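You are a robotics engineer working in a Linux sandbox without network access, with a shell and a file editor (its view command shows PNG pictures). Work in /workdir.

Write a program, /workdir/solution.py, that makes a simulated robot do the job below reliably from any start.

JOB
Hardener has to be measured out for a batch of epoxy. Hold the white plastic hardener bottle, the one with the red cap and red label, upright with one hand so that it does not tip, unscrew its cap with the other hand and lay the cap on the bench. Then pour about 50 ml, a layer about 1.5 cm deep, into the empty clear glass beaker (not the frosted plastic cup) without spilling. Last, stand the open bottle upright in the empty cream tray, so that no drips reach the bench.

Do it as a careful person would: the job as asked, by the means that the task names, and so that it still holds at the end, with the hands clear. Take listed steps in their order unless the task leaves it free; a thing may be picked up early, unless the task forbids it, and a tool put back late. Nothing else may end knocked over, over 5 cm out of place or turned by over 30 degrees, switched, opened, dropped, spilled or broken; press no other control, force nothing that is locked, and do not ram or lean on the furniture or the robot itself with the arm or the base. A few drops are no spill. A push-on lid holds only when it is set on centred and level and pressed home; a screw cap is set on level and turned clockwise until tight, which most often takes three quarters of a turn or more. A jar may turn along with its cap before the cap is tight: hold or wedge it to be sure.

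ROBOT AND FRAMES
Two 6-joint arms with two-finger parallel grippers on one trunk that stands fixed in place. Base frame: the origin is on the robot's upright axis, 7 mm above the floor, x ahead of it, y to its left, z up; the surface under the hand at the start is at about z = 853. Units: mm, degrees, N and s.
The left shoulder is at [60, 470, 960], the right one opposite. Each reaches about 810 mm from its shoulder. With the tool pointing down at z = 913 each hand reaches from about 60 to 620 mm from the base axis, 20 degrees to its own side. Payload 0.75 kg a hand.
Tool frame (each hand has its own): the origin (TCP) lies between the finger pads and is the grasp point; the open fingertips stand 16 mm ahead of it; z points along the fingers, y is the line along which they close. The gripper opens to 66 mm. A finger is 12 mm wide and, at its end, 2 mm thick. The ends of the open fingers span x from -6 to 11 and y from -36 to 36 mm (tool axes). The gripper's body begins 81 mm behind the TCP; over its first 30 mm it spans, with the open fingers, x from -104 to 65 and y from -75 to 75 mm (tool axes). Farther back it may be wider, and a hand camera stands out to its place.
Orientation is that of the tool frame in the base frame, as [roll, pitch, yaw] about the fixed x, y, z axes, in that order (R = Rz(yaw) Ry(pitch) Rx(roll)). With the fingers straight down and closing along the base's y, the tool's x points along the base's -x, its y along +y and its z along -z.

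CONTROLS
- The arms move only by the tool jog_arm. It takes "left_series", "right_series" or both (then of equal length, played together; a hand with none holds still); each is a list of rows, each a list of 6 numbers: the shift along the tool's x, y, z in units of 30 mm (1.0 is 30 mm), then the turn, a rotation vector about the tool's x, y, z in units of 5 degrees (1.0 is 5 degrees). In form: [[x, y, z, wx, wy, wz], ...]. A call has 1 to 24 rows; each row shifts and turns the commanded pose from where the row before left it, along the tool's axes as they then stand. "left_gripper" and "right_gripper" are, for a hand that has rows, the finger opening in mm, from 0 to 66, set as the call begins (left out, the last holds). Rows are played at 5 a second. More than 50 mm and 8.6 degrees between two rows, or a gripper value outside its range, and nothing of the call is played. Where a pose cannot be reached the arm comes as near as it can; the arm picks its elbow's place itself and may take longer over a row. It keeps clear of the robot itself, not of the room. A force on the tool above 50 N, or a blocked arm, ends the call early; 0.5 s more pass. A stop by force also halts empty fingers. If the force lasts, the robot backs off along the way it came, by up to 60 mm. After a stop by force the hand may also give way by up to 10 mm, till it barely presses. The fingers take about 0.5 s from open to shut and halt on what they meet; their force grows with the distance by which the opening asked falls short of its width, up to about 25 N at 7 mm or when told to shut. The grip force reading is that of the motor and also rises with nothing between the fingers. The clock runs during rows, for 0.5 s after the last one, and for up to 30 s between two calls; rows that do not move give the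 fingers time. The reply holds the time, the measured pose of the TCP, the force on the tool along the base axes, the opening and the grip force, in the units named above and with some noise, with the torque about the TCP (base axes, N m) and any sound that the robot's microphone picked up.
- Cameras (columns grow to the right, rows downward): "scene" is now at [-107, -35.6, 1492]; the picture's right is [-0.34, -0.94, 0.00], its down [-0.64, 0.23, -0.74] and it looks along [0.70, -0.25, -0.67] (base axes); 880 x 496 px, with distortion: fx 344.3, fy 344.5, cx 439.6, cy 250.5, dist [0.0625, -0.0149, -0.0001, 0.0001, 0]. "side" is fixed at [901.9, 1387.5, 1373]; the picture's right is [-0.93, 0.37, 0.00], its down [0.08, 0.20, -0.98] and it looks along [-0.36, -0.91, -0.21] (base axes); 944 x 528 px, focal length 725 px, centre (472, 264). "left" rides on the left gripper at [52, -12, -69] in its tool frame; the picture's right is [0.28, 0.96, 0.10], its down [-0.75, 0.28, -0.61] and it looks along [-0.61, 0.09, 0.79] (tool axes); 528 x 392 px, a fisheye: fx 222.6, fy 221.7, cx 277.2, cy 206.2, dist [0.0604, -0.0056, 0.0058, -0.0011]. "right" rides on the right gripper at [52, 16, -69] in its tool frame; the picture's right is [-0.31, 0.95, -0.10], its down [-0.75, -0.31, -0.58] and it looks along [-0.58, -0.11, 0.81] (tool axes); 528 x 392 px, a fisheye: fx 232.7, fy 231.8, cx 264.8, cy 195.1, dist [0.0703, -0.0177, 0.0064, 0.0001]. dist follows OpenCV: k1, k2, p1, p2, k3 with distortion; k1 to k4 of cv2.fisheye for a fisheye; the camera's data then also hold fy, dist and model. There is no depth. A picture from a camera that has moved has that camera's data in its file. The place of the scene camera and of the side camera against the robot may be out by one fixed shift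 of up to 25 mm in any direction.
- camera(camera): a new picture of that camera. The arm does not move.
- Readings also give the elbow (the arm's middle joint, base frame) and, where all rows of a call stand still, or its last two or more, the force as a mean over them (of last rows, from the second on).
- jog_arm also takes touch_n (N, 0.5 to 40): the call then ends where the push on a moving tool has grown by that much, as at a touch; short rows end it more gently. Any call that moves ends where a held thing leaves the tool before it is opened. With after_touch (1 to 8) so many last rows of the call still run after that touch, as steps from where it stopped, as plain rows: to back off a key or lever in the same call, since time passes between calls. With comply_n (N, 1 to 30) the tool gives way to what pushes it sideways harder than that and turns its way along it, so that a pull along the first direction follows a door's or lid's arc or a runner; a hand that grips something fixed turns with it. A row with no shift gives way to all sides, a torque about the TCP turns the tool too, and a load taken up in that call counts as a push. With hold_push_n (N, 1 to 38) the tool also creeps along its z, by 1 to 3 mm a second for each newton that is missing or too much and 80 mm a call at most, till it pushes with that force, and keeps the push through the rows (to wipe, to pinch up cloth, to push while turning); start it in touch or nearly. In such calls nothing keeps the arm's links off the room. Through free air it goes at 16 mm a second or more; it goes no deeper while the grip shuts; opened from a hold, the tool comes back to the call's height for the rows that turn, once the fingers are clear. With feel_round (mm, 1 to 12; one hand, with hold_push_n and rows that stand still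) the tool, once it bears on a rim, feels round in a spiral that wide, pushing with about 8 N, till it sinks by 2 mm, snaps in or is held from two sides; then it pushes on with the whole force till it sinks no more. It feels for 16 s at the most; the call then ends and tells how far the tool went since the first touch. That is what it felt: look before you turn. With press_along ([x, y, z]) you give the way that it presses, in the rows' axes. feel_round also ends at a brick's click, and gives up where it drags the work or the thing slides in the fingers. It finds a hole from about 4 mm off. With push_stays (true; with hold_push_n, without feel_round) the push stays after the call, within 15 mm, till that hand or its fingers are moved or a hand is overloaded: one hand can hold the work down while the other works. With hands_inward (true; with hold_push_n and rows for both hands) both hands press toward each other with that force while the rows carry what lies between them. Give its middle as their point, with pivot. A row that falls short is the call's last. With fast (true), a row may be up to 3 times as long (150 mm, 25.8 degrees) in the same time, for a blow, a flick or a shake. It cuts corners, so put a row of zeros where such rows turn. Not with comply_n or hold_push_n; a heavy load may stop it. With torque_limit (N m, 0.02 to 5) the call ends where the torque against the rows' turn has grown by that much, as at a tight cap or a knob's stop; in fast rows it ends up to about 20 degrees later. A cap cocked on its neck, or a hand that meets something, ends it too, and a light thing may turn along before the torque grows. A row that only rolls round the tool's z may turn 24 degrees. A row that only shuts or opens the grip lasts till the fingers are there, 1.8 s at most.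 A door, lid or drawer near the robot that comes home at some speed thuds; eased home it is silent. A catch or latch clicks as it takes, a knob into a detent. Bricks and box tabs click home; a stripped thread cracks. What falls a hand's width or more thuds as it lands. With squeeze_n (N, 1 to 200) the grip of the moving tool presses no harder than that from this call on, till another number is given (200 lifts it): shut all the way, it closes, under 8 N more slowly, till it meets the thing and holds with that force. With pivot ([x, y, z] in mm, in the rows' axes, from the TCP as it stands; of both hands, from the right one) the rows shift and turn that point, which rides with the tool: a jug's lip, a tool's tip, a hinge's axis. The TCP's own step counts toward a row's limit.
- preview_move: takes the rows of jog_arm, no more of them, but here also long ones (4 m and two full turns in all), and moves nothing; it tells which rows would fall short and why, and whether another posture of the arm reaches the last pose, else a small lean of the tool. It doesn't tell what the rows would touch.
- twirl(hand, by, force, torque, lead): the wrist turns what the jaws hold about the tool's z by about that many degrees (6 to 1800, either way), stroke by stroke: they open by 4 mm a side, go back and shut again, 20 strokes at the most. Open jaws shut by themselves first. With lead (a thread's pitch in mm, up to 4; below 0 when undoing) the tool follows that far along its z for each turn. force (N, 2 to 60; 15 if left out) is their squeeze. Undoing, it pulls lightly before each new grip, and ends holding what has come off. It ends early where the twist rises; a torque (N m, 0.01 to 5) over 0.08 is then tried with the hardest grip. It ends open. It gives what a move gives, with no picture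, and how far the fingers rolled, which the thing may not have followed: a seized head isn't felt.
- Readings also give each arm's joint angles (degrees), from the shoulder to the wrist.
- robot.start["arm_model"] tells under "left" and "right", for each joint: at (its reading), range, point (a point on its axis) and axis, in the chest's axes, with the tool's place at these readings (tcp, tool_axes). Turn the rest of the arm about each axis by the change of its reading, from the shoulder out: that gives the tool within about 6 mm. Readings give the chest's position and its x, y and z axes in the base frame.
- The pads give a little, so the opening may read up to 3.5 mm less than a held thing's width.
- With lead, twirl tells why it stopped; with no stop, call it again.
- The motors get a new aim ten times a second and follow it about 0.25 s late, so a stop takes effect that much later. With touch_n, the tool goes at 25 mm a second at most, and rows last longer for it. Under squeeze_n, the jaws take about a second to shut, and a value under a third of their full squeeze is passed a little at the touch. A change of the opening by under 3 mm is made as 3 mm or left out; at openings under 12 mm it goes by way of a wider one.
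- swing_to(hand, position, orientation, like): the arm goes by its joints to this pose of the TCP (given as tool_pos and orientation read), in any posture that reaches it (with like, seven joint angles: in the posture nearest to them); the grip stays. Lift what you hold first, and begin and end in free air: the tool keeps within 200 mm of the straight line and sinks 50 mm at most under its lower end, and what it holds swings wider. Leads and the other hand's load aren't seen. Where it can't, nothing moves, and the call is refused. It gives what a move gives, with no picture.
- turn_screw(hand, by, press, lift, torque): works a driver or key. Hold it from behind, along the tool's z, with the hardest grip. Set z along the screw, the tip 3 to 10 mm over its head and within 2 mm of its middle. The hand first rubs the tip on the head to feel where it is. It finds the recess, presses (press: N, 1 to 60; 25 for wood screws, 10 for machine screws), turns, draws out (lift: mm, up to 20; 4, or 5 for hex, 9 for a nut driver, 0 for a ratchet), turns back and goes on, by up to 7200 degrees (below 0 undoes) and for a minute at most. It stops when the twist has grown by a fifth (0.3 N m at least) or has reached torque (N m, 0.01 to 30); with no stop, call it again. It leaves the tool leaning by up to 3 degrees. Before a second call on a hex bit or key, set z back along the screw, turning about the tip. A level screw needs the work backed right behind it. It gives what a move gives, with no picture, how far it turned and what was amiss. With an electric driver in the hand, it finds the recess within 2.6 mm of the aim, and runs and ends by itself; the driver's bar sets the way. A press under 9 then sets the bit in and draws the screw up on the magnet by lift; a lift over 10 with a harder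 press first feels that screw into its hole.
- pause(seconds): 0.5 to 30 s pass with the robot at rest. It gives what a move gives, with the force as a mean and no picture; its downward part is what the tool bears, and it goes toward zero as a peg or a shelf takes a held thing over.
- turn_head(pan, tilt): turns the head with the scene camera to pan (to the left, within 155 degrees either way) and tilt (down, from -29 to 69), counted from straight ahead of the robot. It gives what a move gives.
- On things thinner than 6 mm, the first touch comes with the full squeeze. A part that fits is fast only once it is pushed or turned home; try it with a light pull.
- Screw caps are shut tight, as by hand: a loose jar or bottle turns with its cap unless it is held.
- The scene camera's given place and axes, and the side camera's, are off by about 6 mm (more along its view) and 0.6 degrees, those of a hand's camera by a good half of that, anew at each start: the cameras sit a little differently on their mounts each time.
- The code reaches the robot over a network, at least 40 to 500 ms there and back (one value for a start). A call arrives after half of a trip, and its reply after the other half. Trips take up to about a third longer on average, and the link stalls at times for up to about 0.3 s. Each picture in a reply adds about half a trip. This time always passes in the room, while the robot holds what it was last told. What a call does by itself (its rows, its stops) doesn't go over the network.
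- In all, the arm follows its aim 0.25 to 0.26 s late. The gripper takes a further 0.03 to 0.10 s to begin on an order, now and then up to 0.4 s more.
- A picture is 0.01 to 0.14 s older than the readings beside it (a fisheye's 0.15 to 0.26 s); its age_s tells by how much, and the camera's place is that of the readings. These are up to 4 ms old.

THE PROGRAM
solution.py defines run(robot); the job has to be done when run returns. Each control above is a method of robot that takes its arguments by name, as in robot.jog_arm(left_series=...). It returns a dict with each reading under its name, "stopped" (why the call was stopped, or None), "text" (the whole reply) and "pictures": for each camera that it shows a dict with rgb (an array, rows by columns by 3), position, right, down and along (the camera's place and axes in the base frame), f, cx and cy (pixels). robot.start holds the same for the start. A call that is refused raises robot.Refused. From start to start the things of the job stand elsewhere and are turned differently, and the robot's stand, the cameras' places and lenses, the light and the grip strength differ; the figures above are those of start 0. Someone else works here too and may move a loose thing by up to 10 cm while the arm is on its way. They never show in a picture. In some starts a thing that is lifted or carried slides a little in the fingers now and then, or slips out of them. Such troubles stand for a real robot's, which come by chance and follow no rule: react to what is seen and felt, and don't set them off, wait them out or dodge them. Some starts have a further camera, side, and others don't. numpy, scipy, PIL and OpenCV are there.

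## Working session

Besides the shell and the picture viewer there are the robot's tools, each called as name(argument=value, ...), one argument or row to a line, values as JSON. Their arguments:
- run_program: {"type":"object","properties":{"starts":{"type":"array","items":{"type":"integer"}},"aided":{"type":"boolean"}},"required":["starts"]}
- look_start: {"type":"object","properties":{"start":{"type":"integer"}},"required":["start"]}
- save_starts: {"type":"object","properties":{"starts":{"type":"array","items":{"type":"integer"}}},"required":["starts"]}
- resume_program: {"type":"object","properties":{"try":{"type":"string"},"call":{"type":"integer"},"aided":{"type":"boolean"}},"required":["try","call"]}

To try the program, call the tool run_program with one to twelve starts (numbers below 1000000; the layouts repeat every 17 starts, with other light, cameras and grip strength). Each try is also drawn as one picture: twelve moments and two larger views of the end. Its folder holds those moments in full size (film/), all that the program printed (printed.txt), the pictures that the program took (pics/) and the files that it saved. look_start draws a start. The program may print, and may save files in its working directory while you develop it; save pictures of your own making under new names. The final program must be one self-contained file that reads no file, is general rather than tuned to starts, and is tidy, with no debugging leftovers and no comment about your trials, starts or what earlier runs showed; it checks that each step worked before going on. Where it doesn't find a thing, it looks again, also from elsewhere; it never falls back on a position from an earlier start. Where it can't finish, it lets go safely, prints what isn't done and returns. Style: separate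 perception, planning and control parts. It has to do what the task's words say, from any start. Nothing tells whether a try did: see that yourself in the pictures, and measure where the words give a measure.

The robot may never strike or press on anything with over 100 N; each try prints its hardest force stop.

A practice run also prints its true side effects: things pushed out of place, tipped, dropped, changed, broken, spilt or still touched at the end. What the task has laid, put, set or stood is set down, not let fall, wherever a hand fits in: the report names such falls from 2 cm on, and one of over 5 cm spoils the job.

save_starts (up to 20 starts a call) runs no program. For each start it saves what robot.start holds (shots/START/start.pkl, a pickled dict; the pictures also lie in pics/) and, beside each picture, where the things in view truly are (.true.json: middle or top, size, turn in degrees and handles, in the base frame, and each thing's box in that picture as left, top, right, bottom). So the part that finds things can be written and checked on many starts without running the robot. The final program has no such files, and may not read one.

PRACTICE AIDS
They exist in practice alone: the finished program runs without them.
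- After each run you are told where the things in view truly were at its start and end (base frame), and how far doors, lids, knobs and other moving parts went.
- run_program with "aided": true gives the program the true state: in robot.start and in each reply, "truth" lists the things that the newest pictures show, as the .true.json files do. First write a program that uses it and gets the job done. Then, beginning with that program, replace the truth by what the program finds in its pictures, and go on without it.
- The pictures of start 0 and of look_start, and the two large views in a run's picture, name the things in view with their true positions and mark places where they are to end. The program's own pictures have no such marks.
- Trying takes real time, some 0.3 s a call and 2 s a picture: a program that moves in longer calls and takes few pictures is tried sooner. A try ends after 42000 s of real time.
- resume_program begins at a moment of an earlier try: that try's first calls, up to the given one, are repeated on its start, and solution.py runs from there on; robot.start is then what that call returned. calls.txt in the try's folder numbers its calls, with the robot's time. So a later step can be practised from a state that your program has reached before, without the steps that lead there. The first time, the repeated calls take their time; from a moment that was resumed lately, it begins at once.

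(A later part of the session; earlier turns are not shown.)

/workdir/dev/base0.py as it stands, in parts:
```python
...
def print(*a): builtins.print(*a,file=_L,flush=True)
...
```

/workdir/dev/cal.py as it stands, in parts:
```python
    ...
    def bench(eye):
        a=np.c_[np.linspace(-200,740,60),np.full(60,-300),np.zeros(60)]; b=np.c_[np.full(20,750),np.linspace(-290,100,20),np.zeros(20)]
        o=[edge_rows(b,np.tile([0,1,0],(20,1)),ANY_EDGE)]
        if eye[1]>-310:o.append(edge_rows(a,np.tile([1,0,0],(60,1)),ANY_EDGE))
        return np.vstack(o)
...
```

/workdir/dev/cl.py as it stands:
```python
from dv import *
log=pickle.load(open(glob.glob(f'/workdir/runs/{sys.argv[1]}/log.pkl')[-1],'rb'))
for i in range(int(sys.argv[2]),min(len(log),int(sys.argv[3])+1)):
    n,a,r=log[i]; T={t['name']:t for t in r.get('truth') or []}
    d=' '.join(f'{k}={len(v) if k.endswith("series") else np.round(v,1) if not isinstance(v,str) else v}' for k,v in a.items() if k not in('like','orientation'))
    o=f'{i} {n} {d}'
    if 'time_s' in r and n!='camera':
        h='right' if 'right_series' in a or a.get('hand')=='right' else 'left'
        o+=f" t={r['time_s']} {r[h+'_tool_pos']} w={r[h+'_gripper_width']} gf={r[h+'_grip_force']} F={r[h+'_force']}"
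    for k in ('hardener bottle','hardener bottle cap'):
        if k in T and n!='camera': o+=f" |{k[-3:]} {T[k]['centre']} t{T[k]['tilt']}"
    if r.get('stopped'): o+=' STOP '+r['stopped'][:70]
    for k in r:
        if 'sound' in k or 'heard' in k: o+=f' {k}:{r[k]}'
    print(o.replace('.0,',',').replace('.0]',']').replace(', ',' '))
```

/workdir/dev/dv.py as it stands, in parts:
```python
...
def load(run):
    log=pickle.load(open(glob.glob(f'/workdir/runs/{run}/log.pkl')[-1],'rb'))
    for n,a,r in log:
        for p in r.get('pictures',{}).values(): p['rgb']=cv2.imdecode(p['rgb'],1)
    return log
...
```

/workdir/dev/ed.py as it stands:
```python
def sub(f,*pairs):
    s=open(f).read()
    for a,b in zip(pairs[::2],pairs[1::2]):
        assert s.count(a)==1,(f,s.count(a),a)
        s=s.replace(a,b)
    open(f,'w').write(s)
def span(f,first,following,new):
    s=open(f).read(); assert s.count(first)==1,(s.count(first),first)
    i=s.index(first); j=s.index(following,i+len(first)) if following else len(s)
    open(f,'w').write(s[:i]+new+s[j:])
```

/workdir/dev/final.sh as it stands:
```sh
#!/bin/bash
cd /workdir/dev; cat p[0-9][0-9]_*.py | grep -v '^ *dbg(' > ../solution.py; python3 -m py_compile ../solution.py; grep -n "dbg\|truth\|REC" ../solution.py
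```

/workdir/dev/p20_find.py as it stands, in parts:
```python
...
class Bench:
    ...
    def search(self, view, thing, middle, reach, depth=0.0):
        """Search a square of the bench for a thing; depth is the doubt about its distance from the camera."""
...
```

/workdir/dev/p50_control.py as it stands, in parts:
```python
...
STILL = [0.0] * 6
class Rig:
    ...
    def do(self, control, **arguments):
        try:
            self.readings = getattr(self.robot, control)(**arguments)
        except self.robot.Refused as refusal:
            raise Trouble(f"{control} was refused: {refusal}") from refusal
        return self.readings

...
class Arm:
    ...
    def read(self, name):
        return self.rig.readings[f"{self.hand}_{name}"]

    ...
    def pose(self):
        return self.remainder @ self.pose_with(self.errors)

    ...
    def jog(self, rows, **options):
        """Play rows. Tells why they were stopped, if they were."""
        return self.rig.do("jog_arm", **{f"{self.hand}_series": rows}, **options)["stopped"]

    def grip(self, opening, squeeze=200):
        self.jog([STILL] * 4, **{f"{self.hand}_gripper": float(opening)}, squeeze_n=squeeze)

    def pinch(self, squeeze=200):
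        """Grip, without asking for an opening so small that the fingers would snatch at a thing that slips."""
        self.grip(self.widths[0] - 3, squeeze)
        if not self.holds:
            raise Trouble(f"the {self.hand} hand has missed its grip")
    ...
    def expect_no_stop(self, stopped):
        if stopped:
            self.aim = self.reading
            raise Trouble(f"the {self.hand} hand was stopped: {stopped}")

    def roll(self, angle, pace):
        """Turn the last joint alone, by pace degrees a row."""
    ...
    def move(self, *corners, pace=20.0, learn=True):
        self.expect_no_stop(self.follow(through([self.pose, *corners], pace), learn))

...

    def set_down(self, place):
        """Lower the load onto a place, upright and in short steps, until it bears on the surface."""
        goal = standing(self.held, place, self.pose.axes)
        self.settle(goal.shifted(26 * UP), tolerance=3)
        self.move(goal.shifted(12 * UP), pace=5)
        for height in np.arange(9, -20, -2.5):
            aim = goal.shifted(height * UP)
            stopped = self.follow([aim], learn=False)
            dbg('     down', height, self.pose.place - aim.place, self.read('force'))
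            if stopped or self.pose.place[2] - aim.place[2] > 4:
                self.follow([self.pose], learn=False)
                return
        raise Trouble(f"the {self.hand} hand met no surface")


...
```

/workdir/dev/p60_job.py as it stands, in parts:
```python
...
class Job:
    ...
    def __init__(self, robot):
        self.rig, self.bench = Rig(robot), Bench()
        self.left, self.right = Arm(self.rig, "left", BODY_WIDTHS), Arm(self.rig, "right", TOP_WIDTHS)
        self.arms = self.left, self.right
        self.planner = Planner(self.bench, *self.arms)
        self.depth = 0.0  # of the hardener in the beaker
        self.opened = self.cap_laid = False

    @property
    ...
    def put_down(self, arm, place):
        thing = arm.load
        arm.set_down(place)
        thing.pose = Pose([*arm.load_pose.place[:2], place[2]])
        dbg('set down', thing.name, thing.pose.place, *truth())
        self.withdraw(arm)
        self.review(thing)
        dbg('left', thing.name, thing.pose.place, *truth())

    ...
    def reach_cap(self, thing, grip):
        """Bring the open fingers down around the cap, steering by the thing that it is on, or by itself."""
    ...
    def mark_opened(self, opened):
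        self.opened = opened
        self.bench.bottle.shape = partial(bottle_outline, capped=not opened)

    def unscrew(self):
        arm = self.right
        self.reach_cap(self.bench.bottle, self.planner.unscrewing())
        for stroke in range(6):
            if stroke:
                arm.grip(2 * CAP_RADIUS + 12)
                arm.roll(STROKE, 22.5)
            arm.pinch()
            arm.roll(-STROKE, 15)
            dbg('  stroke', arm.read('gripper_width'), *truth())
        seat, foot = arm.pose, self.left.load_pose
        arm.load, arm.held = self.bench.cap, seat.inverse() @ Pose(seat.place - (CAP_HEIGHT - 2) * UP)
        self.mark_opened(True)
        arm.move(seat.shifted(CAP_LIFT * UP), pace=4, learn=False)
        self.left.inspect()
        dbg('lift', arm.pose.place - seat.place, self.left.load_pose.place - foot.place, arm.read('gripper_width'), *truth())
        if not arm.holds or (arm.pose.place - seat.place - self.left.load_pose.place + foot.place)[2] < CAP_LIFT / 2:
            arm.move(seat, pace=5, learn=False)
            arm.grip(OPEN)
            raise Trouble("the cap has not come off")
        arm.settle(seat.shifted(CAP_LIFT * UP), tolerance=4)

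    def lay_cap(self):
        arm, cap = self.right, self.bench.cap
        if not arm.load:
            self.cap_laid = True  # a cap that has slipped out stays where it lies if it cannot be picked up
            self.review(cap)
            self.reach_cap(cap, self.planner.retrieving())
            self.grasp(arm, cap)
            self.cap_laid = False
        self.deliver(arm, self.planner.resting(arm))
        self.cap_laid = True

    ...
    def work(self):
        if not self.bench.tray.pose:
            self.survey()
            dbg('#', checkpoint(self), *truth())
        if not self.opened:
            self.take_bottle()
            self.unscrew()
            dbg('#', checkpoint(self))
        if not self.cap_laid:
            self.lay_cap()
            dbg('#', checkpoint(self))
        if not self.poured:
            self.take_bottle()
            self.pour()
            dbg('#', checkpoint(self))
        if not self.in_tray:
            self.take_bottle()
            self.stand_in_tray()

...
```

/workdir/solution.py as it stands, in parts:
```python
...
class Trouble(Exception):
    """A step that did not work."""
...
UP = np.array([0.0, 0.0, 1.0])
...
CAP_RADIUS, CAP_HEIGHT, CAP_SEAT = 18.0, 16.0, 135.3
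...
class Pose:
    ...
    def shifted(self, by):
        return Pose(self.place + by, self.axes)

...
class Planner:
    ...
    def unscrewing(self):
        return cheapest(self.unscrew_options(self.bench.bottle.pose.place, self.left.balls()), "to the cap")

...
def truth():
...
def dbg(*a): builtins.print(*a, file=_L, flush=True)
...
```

```bash
cd /workdir/dev; cat > /tmp/drift.py <<'E'
import glob,pickle,numpy as np,re
np.set_printoptions(precision=1,suppress=True,linewidth=200)
for d in sorted(glob.glob('/workdir/runs/01[35]_*')):
    log=pickle.load(open(d+'/log.pkl','rb'))
    L=open(d+'/dev.txt').read().split('\n'); k=next(i for i,l in enumerate(L) if 'stroke' in l)
    sag=next(l for l in L[k::-1] if l.startswith('SAG right')).split(); sense=sag[16:19]; err=sag[-3:]
    ins=next(l for l in L if 'inspect cap' in l); z=re.search(r'thing \[(.*?)\]',ins)[1].split()[-1]
    idx=[i for i,(n,a,r) in enumerate(log) if n=='jog_arm' and 'right_series' in a and len(a['right_series'])==6 and abs(a['right_series'][0][5]+3)<1e-6][:6]
    i0=idx[0]-2
    while 'right_tool_pos' not in log[i0][2] or log[i0][0]=='camera': i0-=1
    p0=np.array(log[i0][2]['right_tool_pos'])
    print(d[-11:],sense,err,'z',np.array([log[i-1][2]['right_tool_pos'][2]-p0[2] for i in idx]),'xy',np.array([np.linalg.norm(np.array(log[i-2][2].get('right_tool_pos',p0)[:2])-p0[:2]) for i in idx[1:]]),'in cap',z)
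E
python3 /tmp/drift.py; ./py cl.py 013_start53 80 85 | cut -c1-250; grep -B8 "STOP 83" ../runs/013_start53/dev.txt | cut -c1-150 | grep -v "SAG\|track"
```

```text
013_start53 ['-1.0', '1.0', '-1.0'] ['0.86', '-0.39', '-0.36'] z [0.3 1.2 1.6 1.2 1.1 1.1] xy [1.2 1.1 1.4 1.9 1.9] in cap 12.9
013_start54 ['1.0', '-1.0', '1.0'] ['-0.64', '0.0', '-0.93'] z [ 0.1 -0.8  1.1  2.1  1.7  0.8] xy [0.8 0.9 0.7 0.5 1.1] in cap 14.8
013_start55 ['1.0', '-1.0', '1.0'] ['0.37', '-0.2', '1.36'] z [-0.8 -0.3  0.6  1.5  1.8  2.1] xy [1.3 1.5 1.4 1.2 1.6] in cap 16.3
013_start56 ['-1.0', '1.0', '-1.0'] ['0.02', '-0.91', '-0.16'] z [0.1 1.5 2.4 2.8 2.8 2.1] xy [1.3 1.4 1.4 1.6 3. ] in cap 16.2
013_start57 ['-1.0', '-1.0', '1.0'] ['0.3', '0.15', '-0.62'] z [-0.1  0.8  1.8  2.4  2.4  2.6] xy [0.7 2.1 1.7 1.9 1.6] in cap 15.4
013_start58 ['-1.0', '-1.0', '1.0'] ['0.39', '0.66', '0.46'] z [-0.7 -1.3 -1.   0.2  0.3  0.2] xy [1.1 1.3 2.5 2.4 2.1] in cap 14.5
013_start59 ['1.0', '1.0', '-1.0'] ['0.25', '-0.54', '0.97'] z [0.2 1.1 2.1 3.2 2.3 2.3] xy [2.7 2.4 2.8 2.  2.1] in cap 17.2
013_start60 ['1.0', '1.0', '-1.0'] ['0.36', '-0.94', '0.05'] z [ 0.   0.2 -0.2  0.6  0.7  0.6] xy [0.9 1.1 1.3 1.5 1.7] in cap 13.3
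013_start61 ['1.0', '1.0', '1.0'] ['0.5', '0.92', '0.18'] z [-1.  -3.4 -2.7 -4.  -3.9 -3.7] xy [1.8 1.9 2.2 1.8 1.9] in cap 9.5
013_start62 ['1.0', '-1.0', '1.0'] ['0.08', '0.46', '0.2'] z [-0.5  0.8  1.8  2.7  2.9  3.1] xy [1.  1.  1.7 1.  0.9] in cap 16.1
013_start63 ['-1.0', '1.0', '1.0'] ['0.47', '0.33', '0.28'] z [-0.8 -3.4 -3.3 -3.3 -3.2 -3.2] xy [0.9 1.3 0.6 1.1 1.1] in cap 9.9
013_start64 ['-1.0', '-1.0', '1.0'] ['-0.11', '0.21', '0.23'] z [-0.8 -0.6  0.4  1.6  1.4  1.5] xy [3.3 3.4 4.2 5.1 4.7] in cap 15.1
015_start51 ['-1.0', '1.0', '-1.0'] ['0.01', '-0.36', '-0.74'] z [-0.1 -0.2  0.4  0.  -0.2 -0.3] xy [1.6 3.  3.  2.8 2.6] in cap 12.3
015_start53 ['-1.0', '-1.0', '1.0'] ['0.54', '0.04', '2.08'] z [0.1 0.  1.1 1.9 2.7 3.3] xy [1.1 1.9 1.  1.4 1.2] in cap 17.3
015_start54 ['1.0', '-1.0', '1.0'] ['0.18', '-0.11', '-0.53'] z [0.  0.9 1.9 2.4 1.5 2.1] xy [0.5 0.6 0.5 0.8 0.8] in cap 14.8
015_start55 ['1.0', '-1.0', '1.0'] ['-0.42', '0.1', '-0.3'] z [0.1 0.1 1.3 2.3 2.7 2.8] xy [1.7 1.6 1.4 1.6 1.7] in cap 16.9
015_start56 ['1.0', '1.0', '-1.0'] ['0.49', '0.05', '1.07'] z [0.8 2.  2.2 2.7 2.9 3.2] xy [4.2 4.  4.2 4.2 4.2] in cap 17.4
015_start57 ['-1.0', '1.0', '1.0'] ['0.1', '0.24', '-0.84'] z [-0.7 -3.  -3.9 -3.4 -3.6 -3.5] xy [0.8 1.  1.  0.5 0.5] in cap 8.9
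015_start58 ['-1.0', '-1.0', '1.0'] ['0.51', '-0.35', '0.67'] z [ 0.1 -0.4  1.   0.1  1.4  1.8] xy [1.7 0.9 2.2 1.2 1.5] in cap 15.2
015_start59 ['-1.0', '1.0', '1.0'] ['0.53', '-0.53', '0.28'] z [-1.6 -2.3 -1.8 -1.8 -2.4 -3.6] xy [1.3 1.2 1.4 1.9 1.2] in cap 10.1
015_start60 ['-1.0', '1.0', '-1.0'] ['-0.0', '0.9', '-1.07'] z [-0.1  0.8  1.6  2.1  1.4  1.4] xy [1.5 2.1 2.6 1.8 2.8] in cap 13.
015_start61 ['-1.0', '-1.0', '-1.0'] ['-0.15', '-0.41', '1.22'] z [0.2 1.2 2.9 4.1 4.9 4.2] xy [2.2 2.1 2.5 3.1 2. ] in cap 18.4
015_start62 ['1.0', '-1.0', '1.0'] ['0.07', '0.2', '-0.66'] z [0.  0.4 1.  2.3 2.2 1.9] xy [1.  0.3 1.2 1.5 2. ] in cap 13.5
015_start63 ['1.0', '-1.0', '1.0'] ['0.83', '-0.08', '-1.03'] z [ 0.  -0.1  1.1  1.4  1.8  1.8] xy [0.9 0.8 1.8 2.4 2.2] in cap 13.4
80 camera camera=scene
81 camera camera=scene
82 jog_arm left_series=6 t=122.3 [464 -193.2 931.2] w=55.9 gf=32.0 F=[5.7 -9 -20.1] |tle [453 -200 928] t2 |cap [369 -344 860] t0
83 jog_arm left_series=24 t=124.0 [442.8 -145.5 938] w=55.9 gf=33.2 F=[-10 17.7 2.8] |tle [432 -154 932] t3 |cap [369 -344 860] t0 STOP stopped in row 6 (left hand): the force on the tool passed its limit a
84 turn_head pan=0 tilt=48 t=125.1 [443.2 -146 936.7] w=55.9 gf=31.9 F=[-11.1 18.2 4.3] |tle [432 -154 931] t3 |cap [369 -344 860] t0
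85 camera camera=scene
  search bottle [(0.61, [440.0, -195.0, 872.0], False), (0.2, [538.0, -235.0, 872.0], False), (0.21, [516.0, -250.0, 872.0], False), (0.26, [390.0, -1
  plan to the beaker 6.8
  plan to watch the beaker 4.6
  STOP 83 jog_arm stopped in row 6 (left hand): the force on the tool passed its limit at 50 N (the readings are from after the stop); the commanded p
```

```bash
cd /workdir/dev; grep -A26 "INJECTED" ../runs/015_start56/dev.txt | grep -v "^SAG" | sed 's/  */ /g; s/\.0\b//g' | cut -c1-220; cat ../runs/015_start56/printed.txt; ls ../runs/015_start56/pics | tail -3
```

```text
INJECTED lay_cap 3 | T b [424, -164, 926] yaw 174 tilt 1 foot 851 cap [685, -260, 875] 67 55
 settle right 3 [-6.1 11.8 0.4] [-0.1 -0. 1.9] q [27.7 8.8 82.7 -2.8 84.4 63.7]
SETBACK 119 the cap has slipped out | T b [424, -164, 926] yaw 174 tilt 1 foot 851 cap [715, -258, 860] 60 0
# STATE 118 t=188.6
 track bottle 0.7 [-0.5 -1.8 0. ] sight 1 True
 track beaker 0.6 [0.1 0.1 0. ] sight 1 True
 track tray 0.82 [ 0. -0.1 0. ] sight 1 True
 track doubt cap 0 [0. 0.] sight 1
 search cap [(0.89, [717, -258, 873], True), (0.13, [479, -191, 873], False), (0.27, [493, -174, 873], False), (0.85, [717, -257, 873], True), (0.18, [571, -19, 873], False)]
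 track cap 0.89 [280.6 29.4 0. ] sight 1 True
 track bottle 0.72 [-0.5 -1.7 0. ] sight 1 True
 track beaker 0.6 [0. 0.1 0. ] sight 1 True
 track tray 0.81 [-0.2 -0.1 0. ] sight 1 True
 track cap 0.89 [ 0. -0. 0.] sight 1 True
 plan to pick up the cap inf
SETBACK 128 there is no free way to pick up the cap | T b [425, -165, 926] yaw 174 tilt 0 foot 852 cap [715, -258, 860] 60 0
# STATE 127 t=207.4
 track bottle 0.71 [-0.5 -1.6 0. ] sight 1 True
 track beaker 0.6 [-0. 0.1 0. ] sight 1 True
 track tray 0.82 [-0. -0. 0.] sight 1 True
 track cap 0.89 [ 0.1 -0.1 0. ] sight 1 True
Setback: the cap has slipped out
Setback: there is no free way to pick up the cap
Done. The hardener stands 13.5 mm deep.
312_right.png
325_scene.json
325_scene.png
```

```bash
cd /workdir/dev; python3 - <<'E'
from ed import *
sub('p50_control.py','''    def grip(self, opening, squeeze=200):
        self.jog([STILL] * 4, **{f"{self.hand}_gripper": float(opening)}, squeeze_n=squeeze)
''','''    def grip(self, opening, squeeze=200):
        for _ in range(3):
            stopped = self.jog([STILL] * 4, **{f"{self.hand}_gripper": float(opening)}, squeeze_n=squeeze)
            if not stopped:
                break
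        self.expect_no_stop(stopped)
''','''        """Play rows. Tells why they were stopped, if they were."""
        return self.rig.do("jog_arm", **{f"{self.hand}_series": rows}, **options)["stopped"]
''','''        """Play rows. Tells why they were stopped, if they were."""
        stopped = self.rig.do("jog_arm", **{f"{self.hand}_series": rows}, **options)["stopped"]
        if stopped:
            self.aim = self.reading
        return stopped
''','''            if stopped:
                self.aim = self.reading
                return stopped
        self.aim, self.sense = aim, sense
''','''            if stopped:
                return stopped
        self.aim, self.sense = aim, sense
''','''    def set_down(self, place):
''','''    def relax(self):
        """Stop urging the joints on, so that they do not creep while the hand works."""
        self.sense = np.zeros(6)
        self.move(self.pose, learn=False)

    def set_down(self, place):
''')
sub('p60_job.py','''        self.reach_cap(self.bench.bottle, self.planner.unscrewing())
        for stroke''','''        self.reach_cap(self.bench.bottle, self.planner.unscrewing())
        arm.relax()
        for stroke''','''            dbg('  stroke', arm.read('gripper_width'), *truth())
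''','''            dbg('  stroke', arm.read('gripper_width'), *truth())
            if arm.read("gripper_width") < 2 * CAP_RADIUS - 5:
                raise Trouble("the fingers have slipped off the cap")
''','''        dbg('set down', thing.name, thing.pose.place, *truth())
''','''        dbg('set down', thing.name, thing.pose.place, *truth())
        if thing is self.bench.cap:
            arm.move(arm.pose.shifted(1.5 * UP), learn=False)  # the fingertips must not scrape the bench as they open
''','''        self.opened = self.cap_laid = False
''','''        self.opened = self.cap_laid = self.cap_lost = False
''','''            self.cap_laid = True  # a cap that''','''            self.cap_lost = True  # a cap that''','''            self.cap_laid = False
        self.deliver''','''            self.cap_lost = False
        self.deliver''','''        if not self.cap_laid:
            self.lay_cap()''','''        if not (self.cap_laid or self.cap_lost):
            self.lay_cap()''','''        self.opened = opened
''','''        self.opened, self.cap_lost = opened, False
''')
E
./final.sh; wc ../solution.py
```

```text
 1716  9165 81251 ../solution.py
```

run_program(
  starts=[65,66,67,68,69,70,71,72,73,74,75,76],
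)

```text
start 65: the program ran to its end; ended at 526 s after 370 calls; force stops 0; side effects: none; picture: runs/017_start65/film.png
truly, at the start (base frame, mm): hardener bottle middle [395.0, -133.0, 932.0], turned 100.0 degrees; resin bench top [575.0, 445.0, 858.0], turned -85.0 degrees; lab beaker middle [490.0, 80.0, 906.0], turned 72.0 degrees; finished tray middle [573.0, 228.0, 868.0], turned 141.0 degrees; hardener bottle cap middle [395.0, -133.0, 1002.0], turned 100.0 degrees; mushroom print middle [535.0, 396.0, 882.0], turned -70.0 degrees; serpent print middle [563.0, 464.0, 888.0], turned -85.0 degrees; robot print middle [575.0, 565.0, 886.0], turned -55.0 degrees; owl print middle [568.0, 645.0, 889.0], turned -85.0 degrees; fresh carbon cartridge middle [580.0, -264.0, 923.0], turned -100.0 degrees; curing box door middle [722.0, 400.0, 1043.0], turned to 0.0 degrees (shut 0.0, open 110.0); sponge middle [581.0, -16.0, 873.0]
truly, at the end (base frame, mm): hardener bottle middle [554.0, 250.0, 936.0], turned 82.0 degrees; resin bench top [575.0, 445.0, 858.0], turned -85.0 degrees; lab beaker middle [411.0, 114.0, 906.0], turned 71.0 degrees; finished tray middle [573.0, 228.0, 868.0], turned 141.0 degrees; hardener bottle cap middle [417.0, -276.0, 866.0], turned -95.0 degrees; mushroom print middle [535.0, 396.0, 882.0], turned -70.0 degrees; fresh carbon cartridge middle [580.0, -264.0, 923.0], turned -100.0 degrees; serpent print middle [563.0, 464.0, 888.0], turned -85.0 degrees
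truly, parts that move: curing box door turns from 0 (shut) to 110 (open) degrees: 0 at the start, 0 to 0 on the way, 0 at the end; glove drawer slides from 0 (shut) to 330 (open) mm: 0 at the start, 0 to 0 on the way, 0 at the end; fume filter speed dial turns from 0 (shut) to 120 (open) degrees: 0 at the start, 0 to 0 on the way, 0 at the end; fume filter door turns from 0 (shut) to 110 (open) degrees: 0 at the start, 0 to 0 on the way, 0 at the end; ultrasonic cleaner start key slides from 0 (shut) to 3 (open) mm: -0 at the start, -0 to -0 on the way, -0 at the end; ultrasonic cleaner power switch turns from -12 (shut) to 12 (open) degrees: -12 at the start, -12 to -12 on the way, -12 at the end; ultrasonic cleaner lid turns from 0 (shut) to 100 (open) degrees: -0 at the start, -0 to -0 on the way, -0 at the end; curing box power switch turns from -12 (shut) to 12 (open) degrees: -12 at the start, -12 to -12 on the way, -12 at the end
Setback: something on the bench has been moved
Setback: something on the bench has been moved
Setback: something on the bench has been moved
Setback: something on the bench has been moved
Setback: something on the bench has been moved
Setback: swing_to was refused: it found no way there; nothing moved
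Setback: something on the bench has been moved
Done. The hardener stands 13.8 mm deep.

start 66: the program ran to its end; ended at 365 s after 346 calls; force stops 0; side effects: none; picture: runs/017_start66/film.png
truly, at the start (base frame, mm): hardener bottle middle [418.0, -82.0, 928.0], turned -156.0 degrees; resin bench top [600.0, 325.0, 854.0], turned -95.0 degrees; lab beaker middle [355.0, 156.0, 901.0], turned 2.0 degrees; finished tray middle [619.0, 106.0, 864.0], turned -52.0 degrees; hardener bottle cap middle [418.0, -82.0, 997.0], turned -156.0 degrees; sponge middle [526.0, -130.0, 868.0]; measuring cup middle [552.0, -233.0, 891.0], turned -95.0 degrees; airbrush cup middle [563.0, -28.0, 868.0], turned -136.0 degrees; brass nozzle block middle [566.0, -84.0, 868.0], turned -77.0 degrees; mushroom print middle [520.0, 277.0, 878.0], turned -51.0 degrees
truly, at the end (base frame, mm): hardener bottle middle [598.0, 131.0, 932.0], turned -176.0 degrees; resin bench top [600.0, 325.0, 854.0], turned -95.0 degrees; lab beaker middle [339.0, 221.0, 901.0], turned 2.0 degrees; finished tray middle [619.0, 106.0, 864.0], turned -52.0 degrees; hardener bottle cap middle [400.0, -264.0, 862.0], turned -1.0 degrees; fresh carbon cartridge middle [550.0, -373.0, 919.0], turned -95.0 degrees; mushroom print middle [520.0, 277.0, 878.0], turned -51.0 degrees; measuring cup middle [552.0, -233.0, 891.0], turned -95.0 degrees
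truly, parts that move: glove drawer slides from 0 (shut) to 330 (open) mm: 0 at the start, 0 to 0 on the way, 0 at the end; fume filter door turns from 0 (shut) to 110 (open) degrees: 0 at the start, 0 to 0 on the way, 0 at the end; ultrasonic cleaner start key slides from 0 (shut) to 3 (open) mm: -0 at the start, -0 to -0 on the way, -0 at the end; fume filter speed dial turns from 0 (shut) to 120 (open) degrees: 0 at the start, 0 to 0 on the way, 0 at the end; ultrasonic cleaner power switch turns from -12 (shut) to 12 (open) degrees: -12 at the start, -12 to -12 on the way, -12 at the end; curing box power switch turns from -12 (shut) to 12 (open) degrees: -12 at the start, -12 to -12 on the way, -12 at the end; curing box start key slides from 0 (shut) to 3 (open) mm: -0 at the start, -0 to -0 on the way, -0 at the end; curing box door turns from 0 (shut) to 110 (open) degrees: 0 at the start, 0 to 0 on the way, 0 at the end
Setback: something on the bench has been moved
Done. The hardener stands 14.8 mm deep.

start 67: the program ran to its end; ended at 348 s after 254 calls; force stops 0; side effects: none; picture: runs/017_start67/film.png
truly, at the start (base frame, mm): hardener bottle middle [353.0, -129.0, 926.0], turned -89.0 degrees; resin bench top [564.0, 378.0, 852.0], turned -91.0 degrees; lab beaker middle [300.0, 208.0, 899.0], turned -35.0 degrees; finished tray middle [587.0, 156.0, 862.0], turned -62.0 degrees; hardener bottle cap middle [353.0, -129.0, 996.0], turned -8.0 degrees; sponge middle [523.0, -82.0, 866.0]; measuring cup middle [556.0, -182.0, 889.0], turned -91.0 degrees; airbrush cup middle [550.0, -12.0, 866.0], turned -130.0 degrees; brass nozzle block middle [588.0, -53.0, 866.0], turned -91.0 degrees; fresh carbon cartridge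 middle [565.0, -322.0, 917.0], turned -91.0 degrees
truly, at the end (base frame, mm): hardener bottle middle [590.0, 160.0, 930.0], turned -11.0 degrees; resin bench top [564.0, 378.0, 852.0], turned -91.0 degrees; lab beaker middle [300.0, 208.0, 899.0], turned -35.0 degrees; finished tray middle [587.0, 156.0, 862.0], turned -62.0 degrees; hardener bottle cap middle [370.0, -268.0, 860.0], turned 153.0 degrees; serpent print middle [508.0, 396.0, 881.0], turned -126.0 degrees; fresh carbon cartridge middle [565.0, -322.0, 917.0], turned -91.0 degrees; robot print middle [576.0, 497.0, 879.0], turned -61.0 degrees; mushroom print middle [589.0, 327.0, 875.0], turned 12.0 degrees
truly, parts that move: print drawer slides from 0 (shut) to 330 (open) mm: 0 at the start, 0 to 0 on the way, 0 at the end; glove drawer slides from 0 (shut) to 330 (open) mm: 0 at the start, 0 to 0 on the way, 0 at the end; ultrasonic cleaner start key slides from 0 (shut) to 3 (open) mm: -0 at the start, -0 to -0 on the way, -0 at the end; fume filter speed dial turns from 0 (shut) to 120 (open) degrees: 0 at the start, 0 to 0 on the way, 0 at the end; fume filter door turns from 0 (shut) to 110 (open) degrees: 0 at the start, 0 to 0 on the way, 0 at the end; ultrasonic cleaner power switch turns from -12 (shut) to 12 (open) degrees: -12 at the start, -12 to -12 on the way, -12 at the end; curing box power switch turns from -12 (shut) to 12 (open) degrees: -12 at the start, -12 to -12 on the way, -12 at the end; curing box door turns from 0 (shut) to 110 (open) degrees: 0 at the start, 0 to 0 on the way, 0 at the end
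Done. The hardener stands 14.8 mm deep.

start 68: the program ran to its end; ended at 288 s after 270 calls; force stops 0; side effects: none; picture: runs/017_start68/film.png
truly, at the start (base frame, mm): hardener bottle middle [365.0, -132.0, 927.0], turned 24.0 degrees; resin bench top [524.0, 285.0, 853.0], turned -90.0 degrees; lab beaker middle [365.0, 122.0, 900.0], turned -163.0 degrees; finished tray middle [544.0, 81.0, 863.0], turned 58.0 degrees; hardener bottle cap middle [365.0, -132.0, 996.0], turned 24.0 degrees; mushroom print middle [479.0, 204.0, 876.0], turned -1.0 degrees; sponge middle [489.0, -175.0, 867.0]; serpent print middle [466.0, 294.0, 882.0], turned -51.0 degrees; measuring cup middle [524.0, -275.0, 890.0], turned -90.0 degrees; brass nozzle block middle [554.0, -145.0, 867.0], turned -90.0 degrees; curing box door middle [667.0, 227.0, 1037.0], turned to 0.0 degrees (shut 0.0, open 110.0); airbrush cup middle [587.0, -87.0, 867.0], turned -91.0 degrees
truly, at the end (base frame, mm): hardener bottle middle [546.0, 85.0, 931.0], turned 40.0 degrees; resin bench top [524.0, 285.0, 853.0], turned -90.0 degrees; lab beaker middle [365.0, 122.0, 900.0], turned -163.0 degrees; finished tray middle [544.0, 81.0, 863.0], turned 58.0 degrees; hardener bottle cap middle [385.0, -270.0, 861.0], turned -172.0 degrees; fresh carbon cartridge middle [534.0, -415.0, 918.0], turned -90.0 degrees; serpent print middle [466.0, 294.0, 882.0], turned -51.0 degrees; robot print middle [534.0, 405.0, 880.0], turned -60.0 degrees; measuring cup middle [524.0, -275.0, 890.0], turned -90.0 degrees; mushroom print middle [479.0, 204.0, 876.0], turned -1.0 degrees; owl print middle [534.0, 485.0, 883.0], turned -90.0 degrees; sponge middle [489.0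, -175.0, 867.0]; print drawer middle [377.0, 329.0, 717.0], slid to 0.0 (shut 0.0, open 330.0); tower print middle [529.0, 617.0, 885.0], turned -10.0 degrees
truly, parts that move: curing box door turns from 0 (shut) to 110 (open) degrees: 0 at the start, 0 to 0 on the way, 0 at the end; print drawer slides from 0 (shut) to 330 (open) mm: 0 at the start, 0 to 0 on the way, 0 at the end; glove drawer slides from 0 (shut) to 330 (open) mm: 0 at the start, 0 to 0 on the way, 0 at the end; ultrasonic cleaner power switch turns from -12 (shut) to 12 (open) degrees: -12 at the start, -12 to -12 on the way, -12 at the end; ultrasonic cleaner start key slides from 0 (shut) to 3 (open) mm: -0 at the start, -0 to -0 on the way, -0 at the end; curing box power switch turns from -12 (shut) to 12 (open) degrees: -12 at the start, -12 to -12 on the way, -12 at the end; fume filter speed dial turns from 0 (shut) to 120 (open) degrees: 0 at the start, 0 to 0 on the way, 0 at the end; fume filter door turns from 0 (shut) to 110 (open) degrees: 0 at the start, 0 to 0 on the way, 0 at the end
Done. The hardener stands 14.8 mm deep.

start 69: the program ran to its end; ended at 390 s after 360 calls; force stops 0; side effects: none; picture: runs/017_start69/film.png
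truly, at the start (base frame, mm): hardener bottle middle [438.0, -144.0, 930.0], turned -87.0 degrees; resin bench top [562.0, 442.0, 856.0], turned -91.0 degrees; lab beaker middle [392.0, 157.0, 904.0], turned 54.0 degrees; finished tray middle [590.0, 205.0, 866.0], turned -114.0 degrees; hardener bottle cap middle [438.0, -144.0, 1000.0], turned -87.0 degrees; measuring cup middle [534.0, -138.0, 894.0], turned -147.0 degrees; fresh carbon cartridge middle [564.0, -258.0, 921.0], turned -91.0 degrees; sponge middle [522.0, -18.0, 871.0]
truly, at the end (base frame, mm): hardener bottle middle [578.0, 210.0, 934.0], turned -29.0 degrees; resin bench top [562.0, 442.0, 856.0], turned -91.0 degrees; lab beaker middle [427.0, 92.0, 904.0], turned 54.0 degrees; finished tray middle [590.0, 205.0, 866.0], turned -114.0 degrees; hardener bottle cap middle [401.0, -302.0, 864.0], turned 74.0 degrees; mushroom print middle [519.0, 369.0, 880.0], turned -44.0 degrees; fresh carbon cartridge middle [564.0, -258.0, 921.0], turned -91.0 degrees; serpent print middle [552.0, 462.0, 886.0], turned -91.0 degrees; robot print middle [573.0, 561.0, 884.0], turned -61.0 degrees; measuring cup middle [534.0, -138.0, 894.0], turned -147.0 degrees; print drawer middle [416.0, 488.0, 721.0], slid to 0.0 (shut 0.0, open 330.0)
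truly, parts that move: fume filter door turns from 0 (shut) to 110 (open) degrees: 0 at the start, 0 to 0 on the way, 0 at the end; glove drawer slides from 0 (shut) to 330 (open) mm: 0 at the start, 0 to 0 on the way, 0 at the end; fume filter speed dial turns from 0 (shut) to 120 (open) degrees: 0 at the start, 0 to 0 on the way, 0 at the end; ultrasonic cleaner start key slides from 0 (shut) to 3 (open) mm: -0 at the start, -0 to -0 on the way, -0 at the end; ultrasonic cleaner power switch turns from -12 (shut) to 12 (open) degrees: -12 at the start, -12 to -12 on the way, -12 at the end; ultrasonic cleaner lid turns from 0 (shut) to 100 (open) degrees: -0 at the start, -0 to -0 on the way, -0 at the end; curing box power switch turns from -12 (shut) to 12 (open) degrees: -12 at the start, -12 to -12 on the way, -12 at the end; curing box door turns from 0 (shut) to 110 (open) degrees: 0 at the start, 0 to 0 on the way, 0 at the end
Setback: something on the bench has been moved
Done. The hardener stands 14.8 mm deep.

start 70: the program ran to its end; ended at 512 s after 310 calls; force stops 0; side effects: none; picture: runs/017_start70/film.png
truly, at the start (base frame, mm): hardener bottle middle [451.0, -203.0, 926.0], turned -164.0 degrees; resin bench top [535.0, 417.0, 852.0], turned -87.0 degrees; lab beaker middle [447.0, 41.0, 899.0], turned -115.0 degrees; finished tray middle [610.0, 219.0, 862.0], turned 103.0 degrees; hardener bottle cap middle [451.0, -203.0, 995.0], turned -164.0 degrees; fresh carbon cartridge middle [539.0, -260.0, 917.0], turned -72.0 degrees; sponge middle [520.0, -44.0, 866.0]; measuring cup middle [599.0, -189.0, 890.0], turned -112.0 degrees; brass nozzle block middle [589.0, -30.0, 866.0], turned -99.0 degrees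; airbrush cup middle [601.0, 64.0, 866.0], turned -80.0 degrees
truly, at the end (base frame, mm): hardener bottle middle [612.0, 224.0, 930.0], turned -91.0 degrees; resin bench top [535.0, 417.0, 852.0], turned -87.0 degrees; lab beaker middle [447.0, 41.0, 899.0], turned -115.0 degrees; finished tray middle [610.0, 220.0, 862.0], turned 103.0 degrees; hardener bottle cap middle [415.0, -317.0, 860.0], turned -9.0 degrees; serpent print middle [524.0, 437.0, 881.0], turned -87.0 degrees; mushroom print middle [553.0, 364.0, 876.0], turned -70.0 degrees; fresh carbon cartridge middle [539.0, -260.0, 917.0], turned -72.0 degrees; robot print middle [540.0, 537.0, 880.0], turned -57.0 degrees; print drawer middle [387.0, 456.0, 716.0], slid to 0.0 (shut 0.0, open 330.0); curing box door middle [680.0, 365.0, 1036.0], turned to 0.0 degrees (shut 0.0, open 110.0); owl print middle [536.0, 617.0, 882.0], turned -87.0 degrees
truly, parts that move: print drawer slides from 0 (shut) to 330 (open) mm: 0 at the start, 0 to 0 on the way, 0 at the end; curing box door turns from 0 (shut) to 110 (open) degrees: 0 at the start, 0 to 0 on the way, 0 at the end; fume filter door turns from 0 (shut) to 110 (open) degrees: 0 at the start, 0 to 0 on the way, 0 at the end; glove drawer slides from 0 (shut) to 330 (open) mm: 0 at the start, 0 to 0 on the way, 0 at the end; fume filter speed dial turns from 0 (shut) to 120 (open) degrees: 0 at the start, 0 to 0 on the way, 0 at the end; ultrasonic cleaner start key slides from 0 (shut) to 3 (open) mm: -0 at the start, -0 to -0 on the way, -0 at the end; ultrasonic cleaner power switch turns from -12 (shut) to 12 (open) degrees: -12 at the start, -12 to -12 on the way, -12 at the end; ultrasonic cleaner lid turns from 0 (shut) to 100 (open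) degrees: -0 at the start, -0 to -0 on the way, -0 at the end
Done. The hardener stands 14.5 mm deep.

start 71: the program ran to its end; ended at 435 s after 303 calls; force stops 0; side effects: none; picture: runs/017_start71/film.png
truly, at the start (base frame, mm): hardener bottle middle [413.0, -43.0, 944.0], turned 101.0 degrees; resin bench top [532.0, 417.0, 870.0], turned -89.0 degrees; lab beaker middle [310.0, 155.0, 917.0], turned -30.0 degrees; finished tray middle [486.0, 191.0, 880.0], turned -59.0 degrees; hardener bottle cap middle [413.0, -43.0, 1014.0], turned 147.0 degrees; sponge middle [502.0, -43.0, 884.0]; measuring cup middle [537.0, -143.0, 908.0], turned -89.0 degrees; fresh carbon cartridge middle [549.0, -283.0, 935.0], turned -89.0 degrees; brass nozzle block middle [532.0, 21.0, 884.0], turned -111.0 degrees
truly, at the end (base frame, mm): hardener bottle middle [471.0, 217.0, 948.0], turned 84.0 degrees; resin bench top [532.0, 417.0, 870.0], turned -89.0 degrees; lab beaker middle [310.0, 155.0, 917.0], turned -30.0 degrees; finished tray middle [486.0, 191.0, 880.0], turned -59.0 degrees; hardener bottle cap middle [369.0, -264.0, 878.0], turned -54.0 degrees; serpent print middle [470.0, 436.0, 899.0], turned -61.0 degrees; fresh carbon cartridge middle [549.0, -283.0, 935.0], turned -89.0 degrees; robot print middle [541.0, 537.0, 898.0], turned -59.0 degrees; mushroom print middle [571.0, 326.0, 894.0], turned 19.0 degrees; print drawer middle [385.0, 461.0, 735.0], slid to 0.0 (shut 0.0, open 330.0); curing box door middle [675.0, 361.0, 1054.0], turned to 0.0 degrees (shut 0.0, open 110.0); owl print middle [540.0, 617.0, 900.0], turned -89.0 degrees
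truly, parts that move: print drawer slides from 0 (shut) to 330 (open) mm: 0 at the start, 0 to 0 on the way, 0 at the end; curing box door turns from 0 (shut) to 110 (open) degrees: 0 at the start, 0 to 0 on the way, 0 at the end; glove drawer slides from 0 (shut) to 330 (open) mm: 0 at the start, 0 to 0 on the way, 0 at the end; fume filter door turns from 0 (shut) to 110 (open) degrees: 0 at the start, 0 to 0 on the way, 0 at the end; fume filter speed dial turns from 0 (shut) to 120 (open) degrees: 0 at the start, 0 to 0 on the way, 0 at the end; ultrasonic cleaner start key slides from 0 (shut) to 3 (open) mm: -0 at the start, -0 to -0 on the way, -0 at the end; ultrasonic cleaner power switch turns from -12 (shut) to 12 (open) degrees: -12 at the start, -12 to -12 on the way, -12 at the end; curing box power switch turns from -12 (shut) to 12 (open) degrees: -12 at the start, -12 to -12 on the way, -12 at the end
Done. The hardener stands 14.8 mm deep.

start 72: the program ran to its end; ended at 357 s after 268 calls; force stops 0; side effects: none; picture: runs/017_start72/film.png
truly, at the start (base frame, mm): hardener bottle middle [392.0, -156.0, 932.0], turned -50.0 degrees; resin bench top [562.0, 376.0, 858.0], turned -92.0 degrees; lab beaker middle [426.0, 84.0, 906.0], turned -149.0 degrees; finished tray middle [606.0, 149.0, 868.0], turned -80.0 degrees; hardener bottle cap middle [392.0, -156.0, 1002.0], turned -50.0 degrees; sponge middle [507.0, -82.0, 872.0]; fresh carbon cartridge middle [542.0, -324.0, 923.0], turned -92.0 degrees; measuring cup middle [583.0, -216.0, 896.0], turned -42.0 degrees; mushroom print middle [561.0, 291.0, 882.0], turned -49.0 degrees
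truly, at the end (base frame, mm): hardener bottle middle [610.0, 154.0, 936.0], turned -7.0 degrees; resin bench top [562.0, 376.0, 858.0], turned -92.0 degrees; lab beaker middle [426.0, 84.0, 906.0], turned -149.0 degrees; finished tray middle [606.0, 149.0, 868.0], turned -80.0 degrees; hardener bottle cap middle [373.0, -313.0, 866.0], turned 107.0 degrees; fresh carbon cartridge middle [542.0, -324.0, 923.0], turned -92.0 degrees; serpent print middle [552.0, 397.0, 887.0], turned -92.0 degrees; mushroom print middle [561.0, 291.0, 882.0], turned -49.0 degrees; robot print middle [577.0, 496.0, 886.0], turned -62.0 degrees; print drawer middle [417.0, 427.0, 723.0], slid to 0.0 (shut 0.0, open 330.0); owl print middle [580.0, 576.0, 888.0], turned -92.0 degrees; measuring cup middle [583.0, -216.0, 896.0], turned -42.0 degrees
truly, parts that move: print drawer slides from 0 (shut) to 330 (open) mm: 0 at the start, 0 to 0 on the way, 0 at the end; glove drawer slides from 0 (shut) to 330 (open) mm: 0 at the start, 0 to 0 on the way, 0 at the end; fume filter door turns from 0 (shut) to 110 (open) degrees: 0 at the start, 0 to 0 on the way, 0 at the end; ultrasonic cleaner start key slides from 0 (shut) to 3 (open) mm: -0 at the start, -0 to -0 on the way, -0 at the end; fume filter speed dial turns from 0 (shut) to 120 (open) degrees: 0 at the start, 0 to 0 on the way, 0 at the end; ultrasonic cleaner power switch turns from -12 (shut) to 12 (open) degrees: -12 at the start, -12 to -12 on the way, -12 at the end; ultrasonic cleaner lid turns from 0 (shut) to 100 (open) degrees: -0 at the start, -0 to -0 on the way, -0 at the end; curing box power switch turns from -12 (shut) to 12 (open) degrees: -12 at the start, -12 to -12 on the way, -12 at the end
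Done. The hardener stands 14.8 mm deep.

start 73: the program ran to its end; ended at 363 s after 351 calls; force stops 0; side effects: none; picture: runs/017_start73/film.png
truly, at the start (base frame, mm): hardener bottle middle [479.0, -168.0, 926.0], turned 171.0 degrees; resin bench top [565.0, 399.0, 852.0], turned -85.0 degrees; lab beaker middle [482.0, 65.0, 899.0], turned -53.0 degrees; finished tray middle [640.0, 161.0, 862.0], turned 172.0 degrees; hardener bottle cap middle [479.0, -168.0, 996.0], turned -117.0 degrees; fresh carbon cartridge middle [591.0, -309.0, 917.0], turned -108.0 degrees; sponge middle [566.0, -62.0, 866.0]; airbrush cup middle [598.0, 61.0, 866.0], turned -32.0 degrees; measuring cup middle [643.0, -135.0, 889.0], turned -119.0 degrees
truly, at the end (base frame, mm): hardener bottle middle [615.0, 172.0, 930.0], turned -140.0 degrees; resin bench top [565.0, 399.0, 852.0], turned -85.0 degrees; lab beaker middle [430.0, 46.0, 899.0], turned -52.0 degrees; finished tray middle [640.0, 161.0, 862.0], turned 172.0 degrees; hardener bottle cap middle [417.0, -327.0, 860.0], turned 42.0 degrees; serpent print middle [553.0, 418.0, 881.0], turned -85.0 degrees; fresh carbon cartridge middle [591.0, -309.0, 917.0], turned -108.0 degrees; robot print middle [566.0, 519.0, 880.0], turned -55.0 degrees; print drawer middle [415.0, 432.0, 716.0], slid to 0.0 (shut 0.0, open 330.0); mushroom print middle [593.0, 309.0, 876.0], turned -33.0 degrees
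truly, parts that move: print drawer slides from 0 (shut) to 330 (open) mm: 0 at the start, 0 to 0 on the way, 0 at the end; fume filter door turns from 0 (shut) to 110 (open) degrees: 0 at the start, 0 to 0 on the way, 0 at the end; glove drawer slides from 0 (shut) to 330 (open) mm: 0 at the start, 0 to 0 on the way, 0 at the end; fume filter speed dial turns from 0 (shut) to 120 (open) degrees: 0 at the start, 0 to 0 on the way, 0 at the end; ultrasonic cleaner start key slides from 0 (shut) to 3 (open) mm: -0 at the start, -0 to -0 on the way, -0 at the end; ultrasonic cleaner power switch turns from -12 (shut) to 12 (open) degrees: -12 at the start, -12 to -12 on the way, -12 at the end; ultrasonic cleaner lid turns from 0 (shut) to 100 (open) degrees: -0 at the start, -0 to -0 on the way, -0 at the end; curing box power switch turns from -12 (shut) to 12 (open) degrees: -12 at the start, -12 to -12 on the way, -12 at the end
Setback: something on the bench has been moved
Done. The hardener stands 15.0 mm deep.

start 74: the program ran to its end; ended at 358 s after 283 calls; force stops 0; side effects: none; picture: runs/017_start74/film.png
truly, at the start (base frame, mm): hardener bottle middle [501.0, -118.0, 931.0], turned 148.0 degrees; resin bench top [697.0, 419.0, 857.0], turned -97.0 degrees; lab beaker middle [488.0, 124.0, 905.0], turned 136.0 degrees; finished tray middle [671.0, 157.0, 867.0], turned 162.0 degrees; hardener bottle cap middle [501.0, -118.0, 1001.0], turned -160.0 degrees
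truly, at the end (base frame, mm): hardener bottle middle [660.0, 167.0, 935.0], turned 141.0 degrees; resin bench top [697.0, 419.0, 857.0], turned -97.0 degrees; lab beaker middle [488.0, 124.0, 905.0], turned 136.0 degrees; finished tray middle [671.0, 157.0, 867.0], turned 162.0 degrees; hardener bottle cap middle [407.0, -296.0, 865.0], turned 3.0 degrees; fresh carbon cartridge middle [626.0, -278.0, 922.0], turned -97.0 degrees
truly, parts that move: glove drawer slides from 0 (shut) to 330 (open) mm: 0 at the start, 0 to 0 on the way, 0 at the end; fume filter door turns from 0 (shut) to 110 (open) degrees: 0 at the start, 0 to 0 on the way, 0 at the end; fume filter speed dial turns from 0 (shut) to 120 (open) degrees: 0 at the start, 0 to 0 on the way, 0 at the end; ultrasonic cleaner start key slides from 0 (shut) to 3 (open) mm: -0 at the start, -0 to -0 on the way, -0 at the end; ultrasonic cleaner power switch turns from -12 (shut) to 12 (open) degrees: -12 at the start, -12 to -12 on the way, -12 at the end; ultrasonic cleaner lid turns from 0 (shut) to 100 (open) degrees: -0 at the start, -0 to -0 on the way, -0 at the end; curing box power switch turns from -12 (shut) to 12 (open) degrees: -12 at the start, -12 to -12 on the way, -12 at the end; curing box door turns from 0 (shut) to 110 (open) degrees: 0 at the start, 0 to 0 on the way, 0 at the end
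Setback: the bottle has slid in the fingers
Done. The hardener stands 13.5 mm deep.

start 75: the program ran to its end; ended at 355 s after 291 calls; force stops 0; side effects: none; picture: runs/017_start75/film.png
truly, at the start (base frame, mm): hardener bottle middle [390.0, -102.0, 928.0], turned -154.0 degrees; resin bench top [552.0, 542.0, 854.0], turned -88.0 degrees; lab beaker middle [379.0, 163.0, 901.0], turned -62.0 degrees; finished tray middle [452.0, 309.0, 864.0], turned 99.0 degrees; hardener bottle cap middle [390.0, -102.0, 998.0], turned -81.0 degrees; sponge middle [535.0, 81.0, 868.0]; fresh carbon cartridge middle [602.0, -209.0, 919.0], turned -58.0 degrees; measuring cup middle [607.0, -10.0, 891.0], turned -113.0 degrees
truly, at the end (base frame, mm): hardener bottle middle [452.0, 311.0, 932.0], turned 176.0 degrees; resin bench top [552.0, 542.0, 854.0], turned -88.0 degrees; lab beaker middle [342.0, 224.0, 901.0], turned -62.0 degrees; finished tray middle [452.0, 309.0, 864.0], turned 99.0 degrees; hardener bottle cap middle [315.0, -219.0, 862.0], turned 50.0 degrees; mushroom print middle [566.0, 456.0, 877.0], turned -30.0 degrees; serpent print middle [542.0, 562.0, 883.0], turned -88.0 degrees
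truly, parts that move: glove drawer slides from 0 (shut) to 330 (open) mm: 0 at the start, 0 to 0 on the way, 0 at the end; fume filter door turns from 0 (shut) to 110 (open) degrees: 0 at the start, 0 to 0 on the way, 0 at the end; fume filter speed dial turns from 0 (shut) to 120 (open) degrees: 0 at the start, 0 to 0 on the way, 0 at the end; ultrasonic cleaner start key slides from 0 (shut) to 3 (open) mm: -0 at the start, -0 to -0 on the way, -0 at the end; ultrasonic cleaner power switch turns from -12 (shut) to 12 (open) degrees: -12 at the start, -12 to -12 on the way, -12 at the end; ultrasonic cleaner lid turns from 0 (shut) to 100 (open) degrees: -0 at the start, -0 to -0 on the way, -0 at the end; curing box power switch turns from -12 (shut) to 12 (open) degrees: -12 at the start, -12 to -12 on the way, -12 at the end; curing box door turns from 0 (shut) to 110 (open) degrees: 0 at the start, 0 to 0 on the way, 0 at the end
Setback: something on the bench has been moved
Done. The hardener stands 14.8 mm deep.

start 76: the program ran to its end; ended at 287 s after 272 calls; force stops 0; side effects: none; picture: runs/017_start76/film.png
truly, at the start (base frame, mm): hardener bottle middle [295.0, -196.0, 930.0], turned -178.0 degrees; resin bench top [574.0, 351.0, 856.0], turned -93.0 degrees; lab beaker middle [398.0, 120.0, 903.0], turned 0.0 degrees; finished tray middle [583.0, 107.0, 866.0], turned -41.0 degrees; hardener bottle cap middle [295.0, -196.0, 999.0], turned -178.0 degrees; measuring cup middle [540.0, -208.0, 893.0], turned -93.0 degrees; sponge middle [512.0, -106.0, 870.0]; fresh carbon cartridge middle [542.0, -348.0, 921.0], turned -93.0 degrees; serpent print middle [529.0, 333.0, 885.0], turned -67.0 degrees; robot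 print middle [591.0, 470.0, 884.0], turned -63.0 degrees; owl print middle [596.0, 550.0, 886.0], turned -93.0 degrees; brass nozzle block middle [595.0, -99.0, 870.0], turned -52.0 degrees; airbrush cup middle [571.0, -10.0, 870.0], turned -99.0 degrees; mushroom print middle [587.0, 275.0, 879.0], turned -39.0 degrees
truly, at the end (base frame, mm): hardener bottle middle [582.0, 107.0, 934.0], turned 179.0 degrees; resin bench top [574.0, 351.0, 856.0], turned -93.0 degrees; lab beaker middle [398.0, 120.0, 903.0], turned 0.0 degrees; finished tray middle [583.0, 107.0, 866.0], turned -41.0 degrees; hardener bottle cap middle [292.0, -336.0, 864.0], turned -15.0 degrees; fresh carbon cartridge middle [542.0, -348.0, 921.0], turned -93.0 degrees; serpent print middle [529.0, 333.0, 885.0], turned -67.0 degrees; measuring cup middle [540.0, -208.0, 893.0], turned -93.0 degrees; robot print middle [591.0, 470.0, 884.0], turned -63.0 degrees; mushroom print middle [587.0, 275.0, 879.0], turned -39.0 degrees; print drawer middle [431.0, 405.0, 720.0], slid to 0.0 (shut 0.0, open 330.0)
truly, parts that move: print drawer slides from 0 (shut) to 330 (open) mm: 0 at the start, 0 to 0 on the way, 0 at the end; glove drawer slides from 0 (shut) to 330 (open) mm: 0 at the start, 0 to 0 on the way, 0 at the end; fume filter speed dial turns from 0 (shut) to 120 (open) degrees: 0 at the start, 0 to 0 on the way, 0 at the end; fume filter door turns from 0 (shut) to 110 (open) degrees: 0 at the start, 0 to 0 on the way, 0 at the end; ultrasonic cleaner start key slides from 0 (shut) to 3 (open) mm: -0 at the start, -0 to -0 on the way, -0 at the end; ultrasonic cleaner power switch turns from -12 (shut) to 12 (open) degrees: -12 at the start, -12 to -12 on the way, -12 at the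 end; ultrasonic cleaner lid turns from 0 (shut) to 100 (open) degrees: -0 at the start, -0 to -0 on the way, -0 at the end; curing box power switch turns from -12 (shut) to 12 (open) degrees: -12 at the start, -12 to -12 on the way, -12 at the end
Done. The hardener stands 13.5 mm deep.
```

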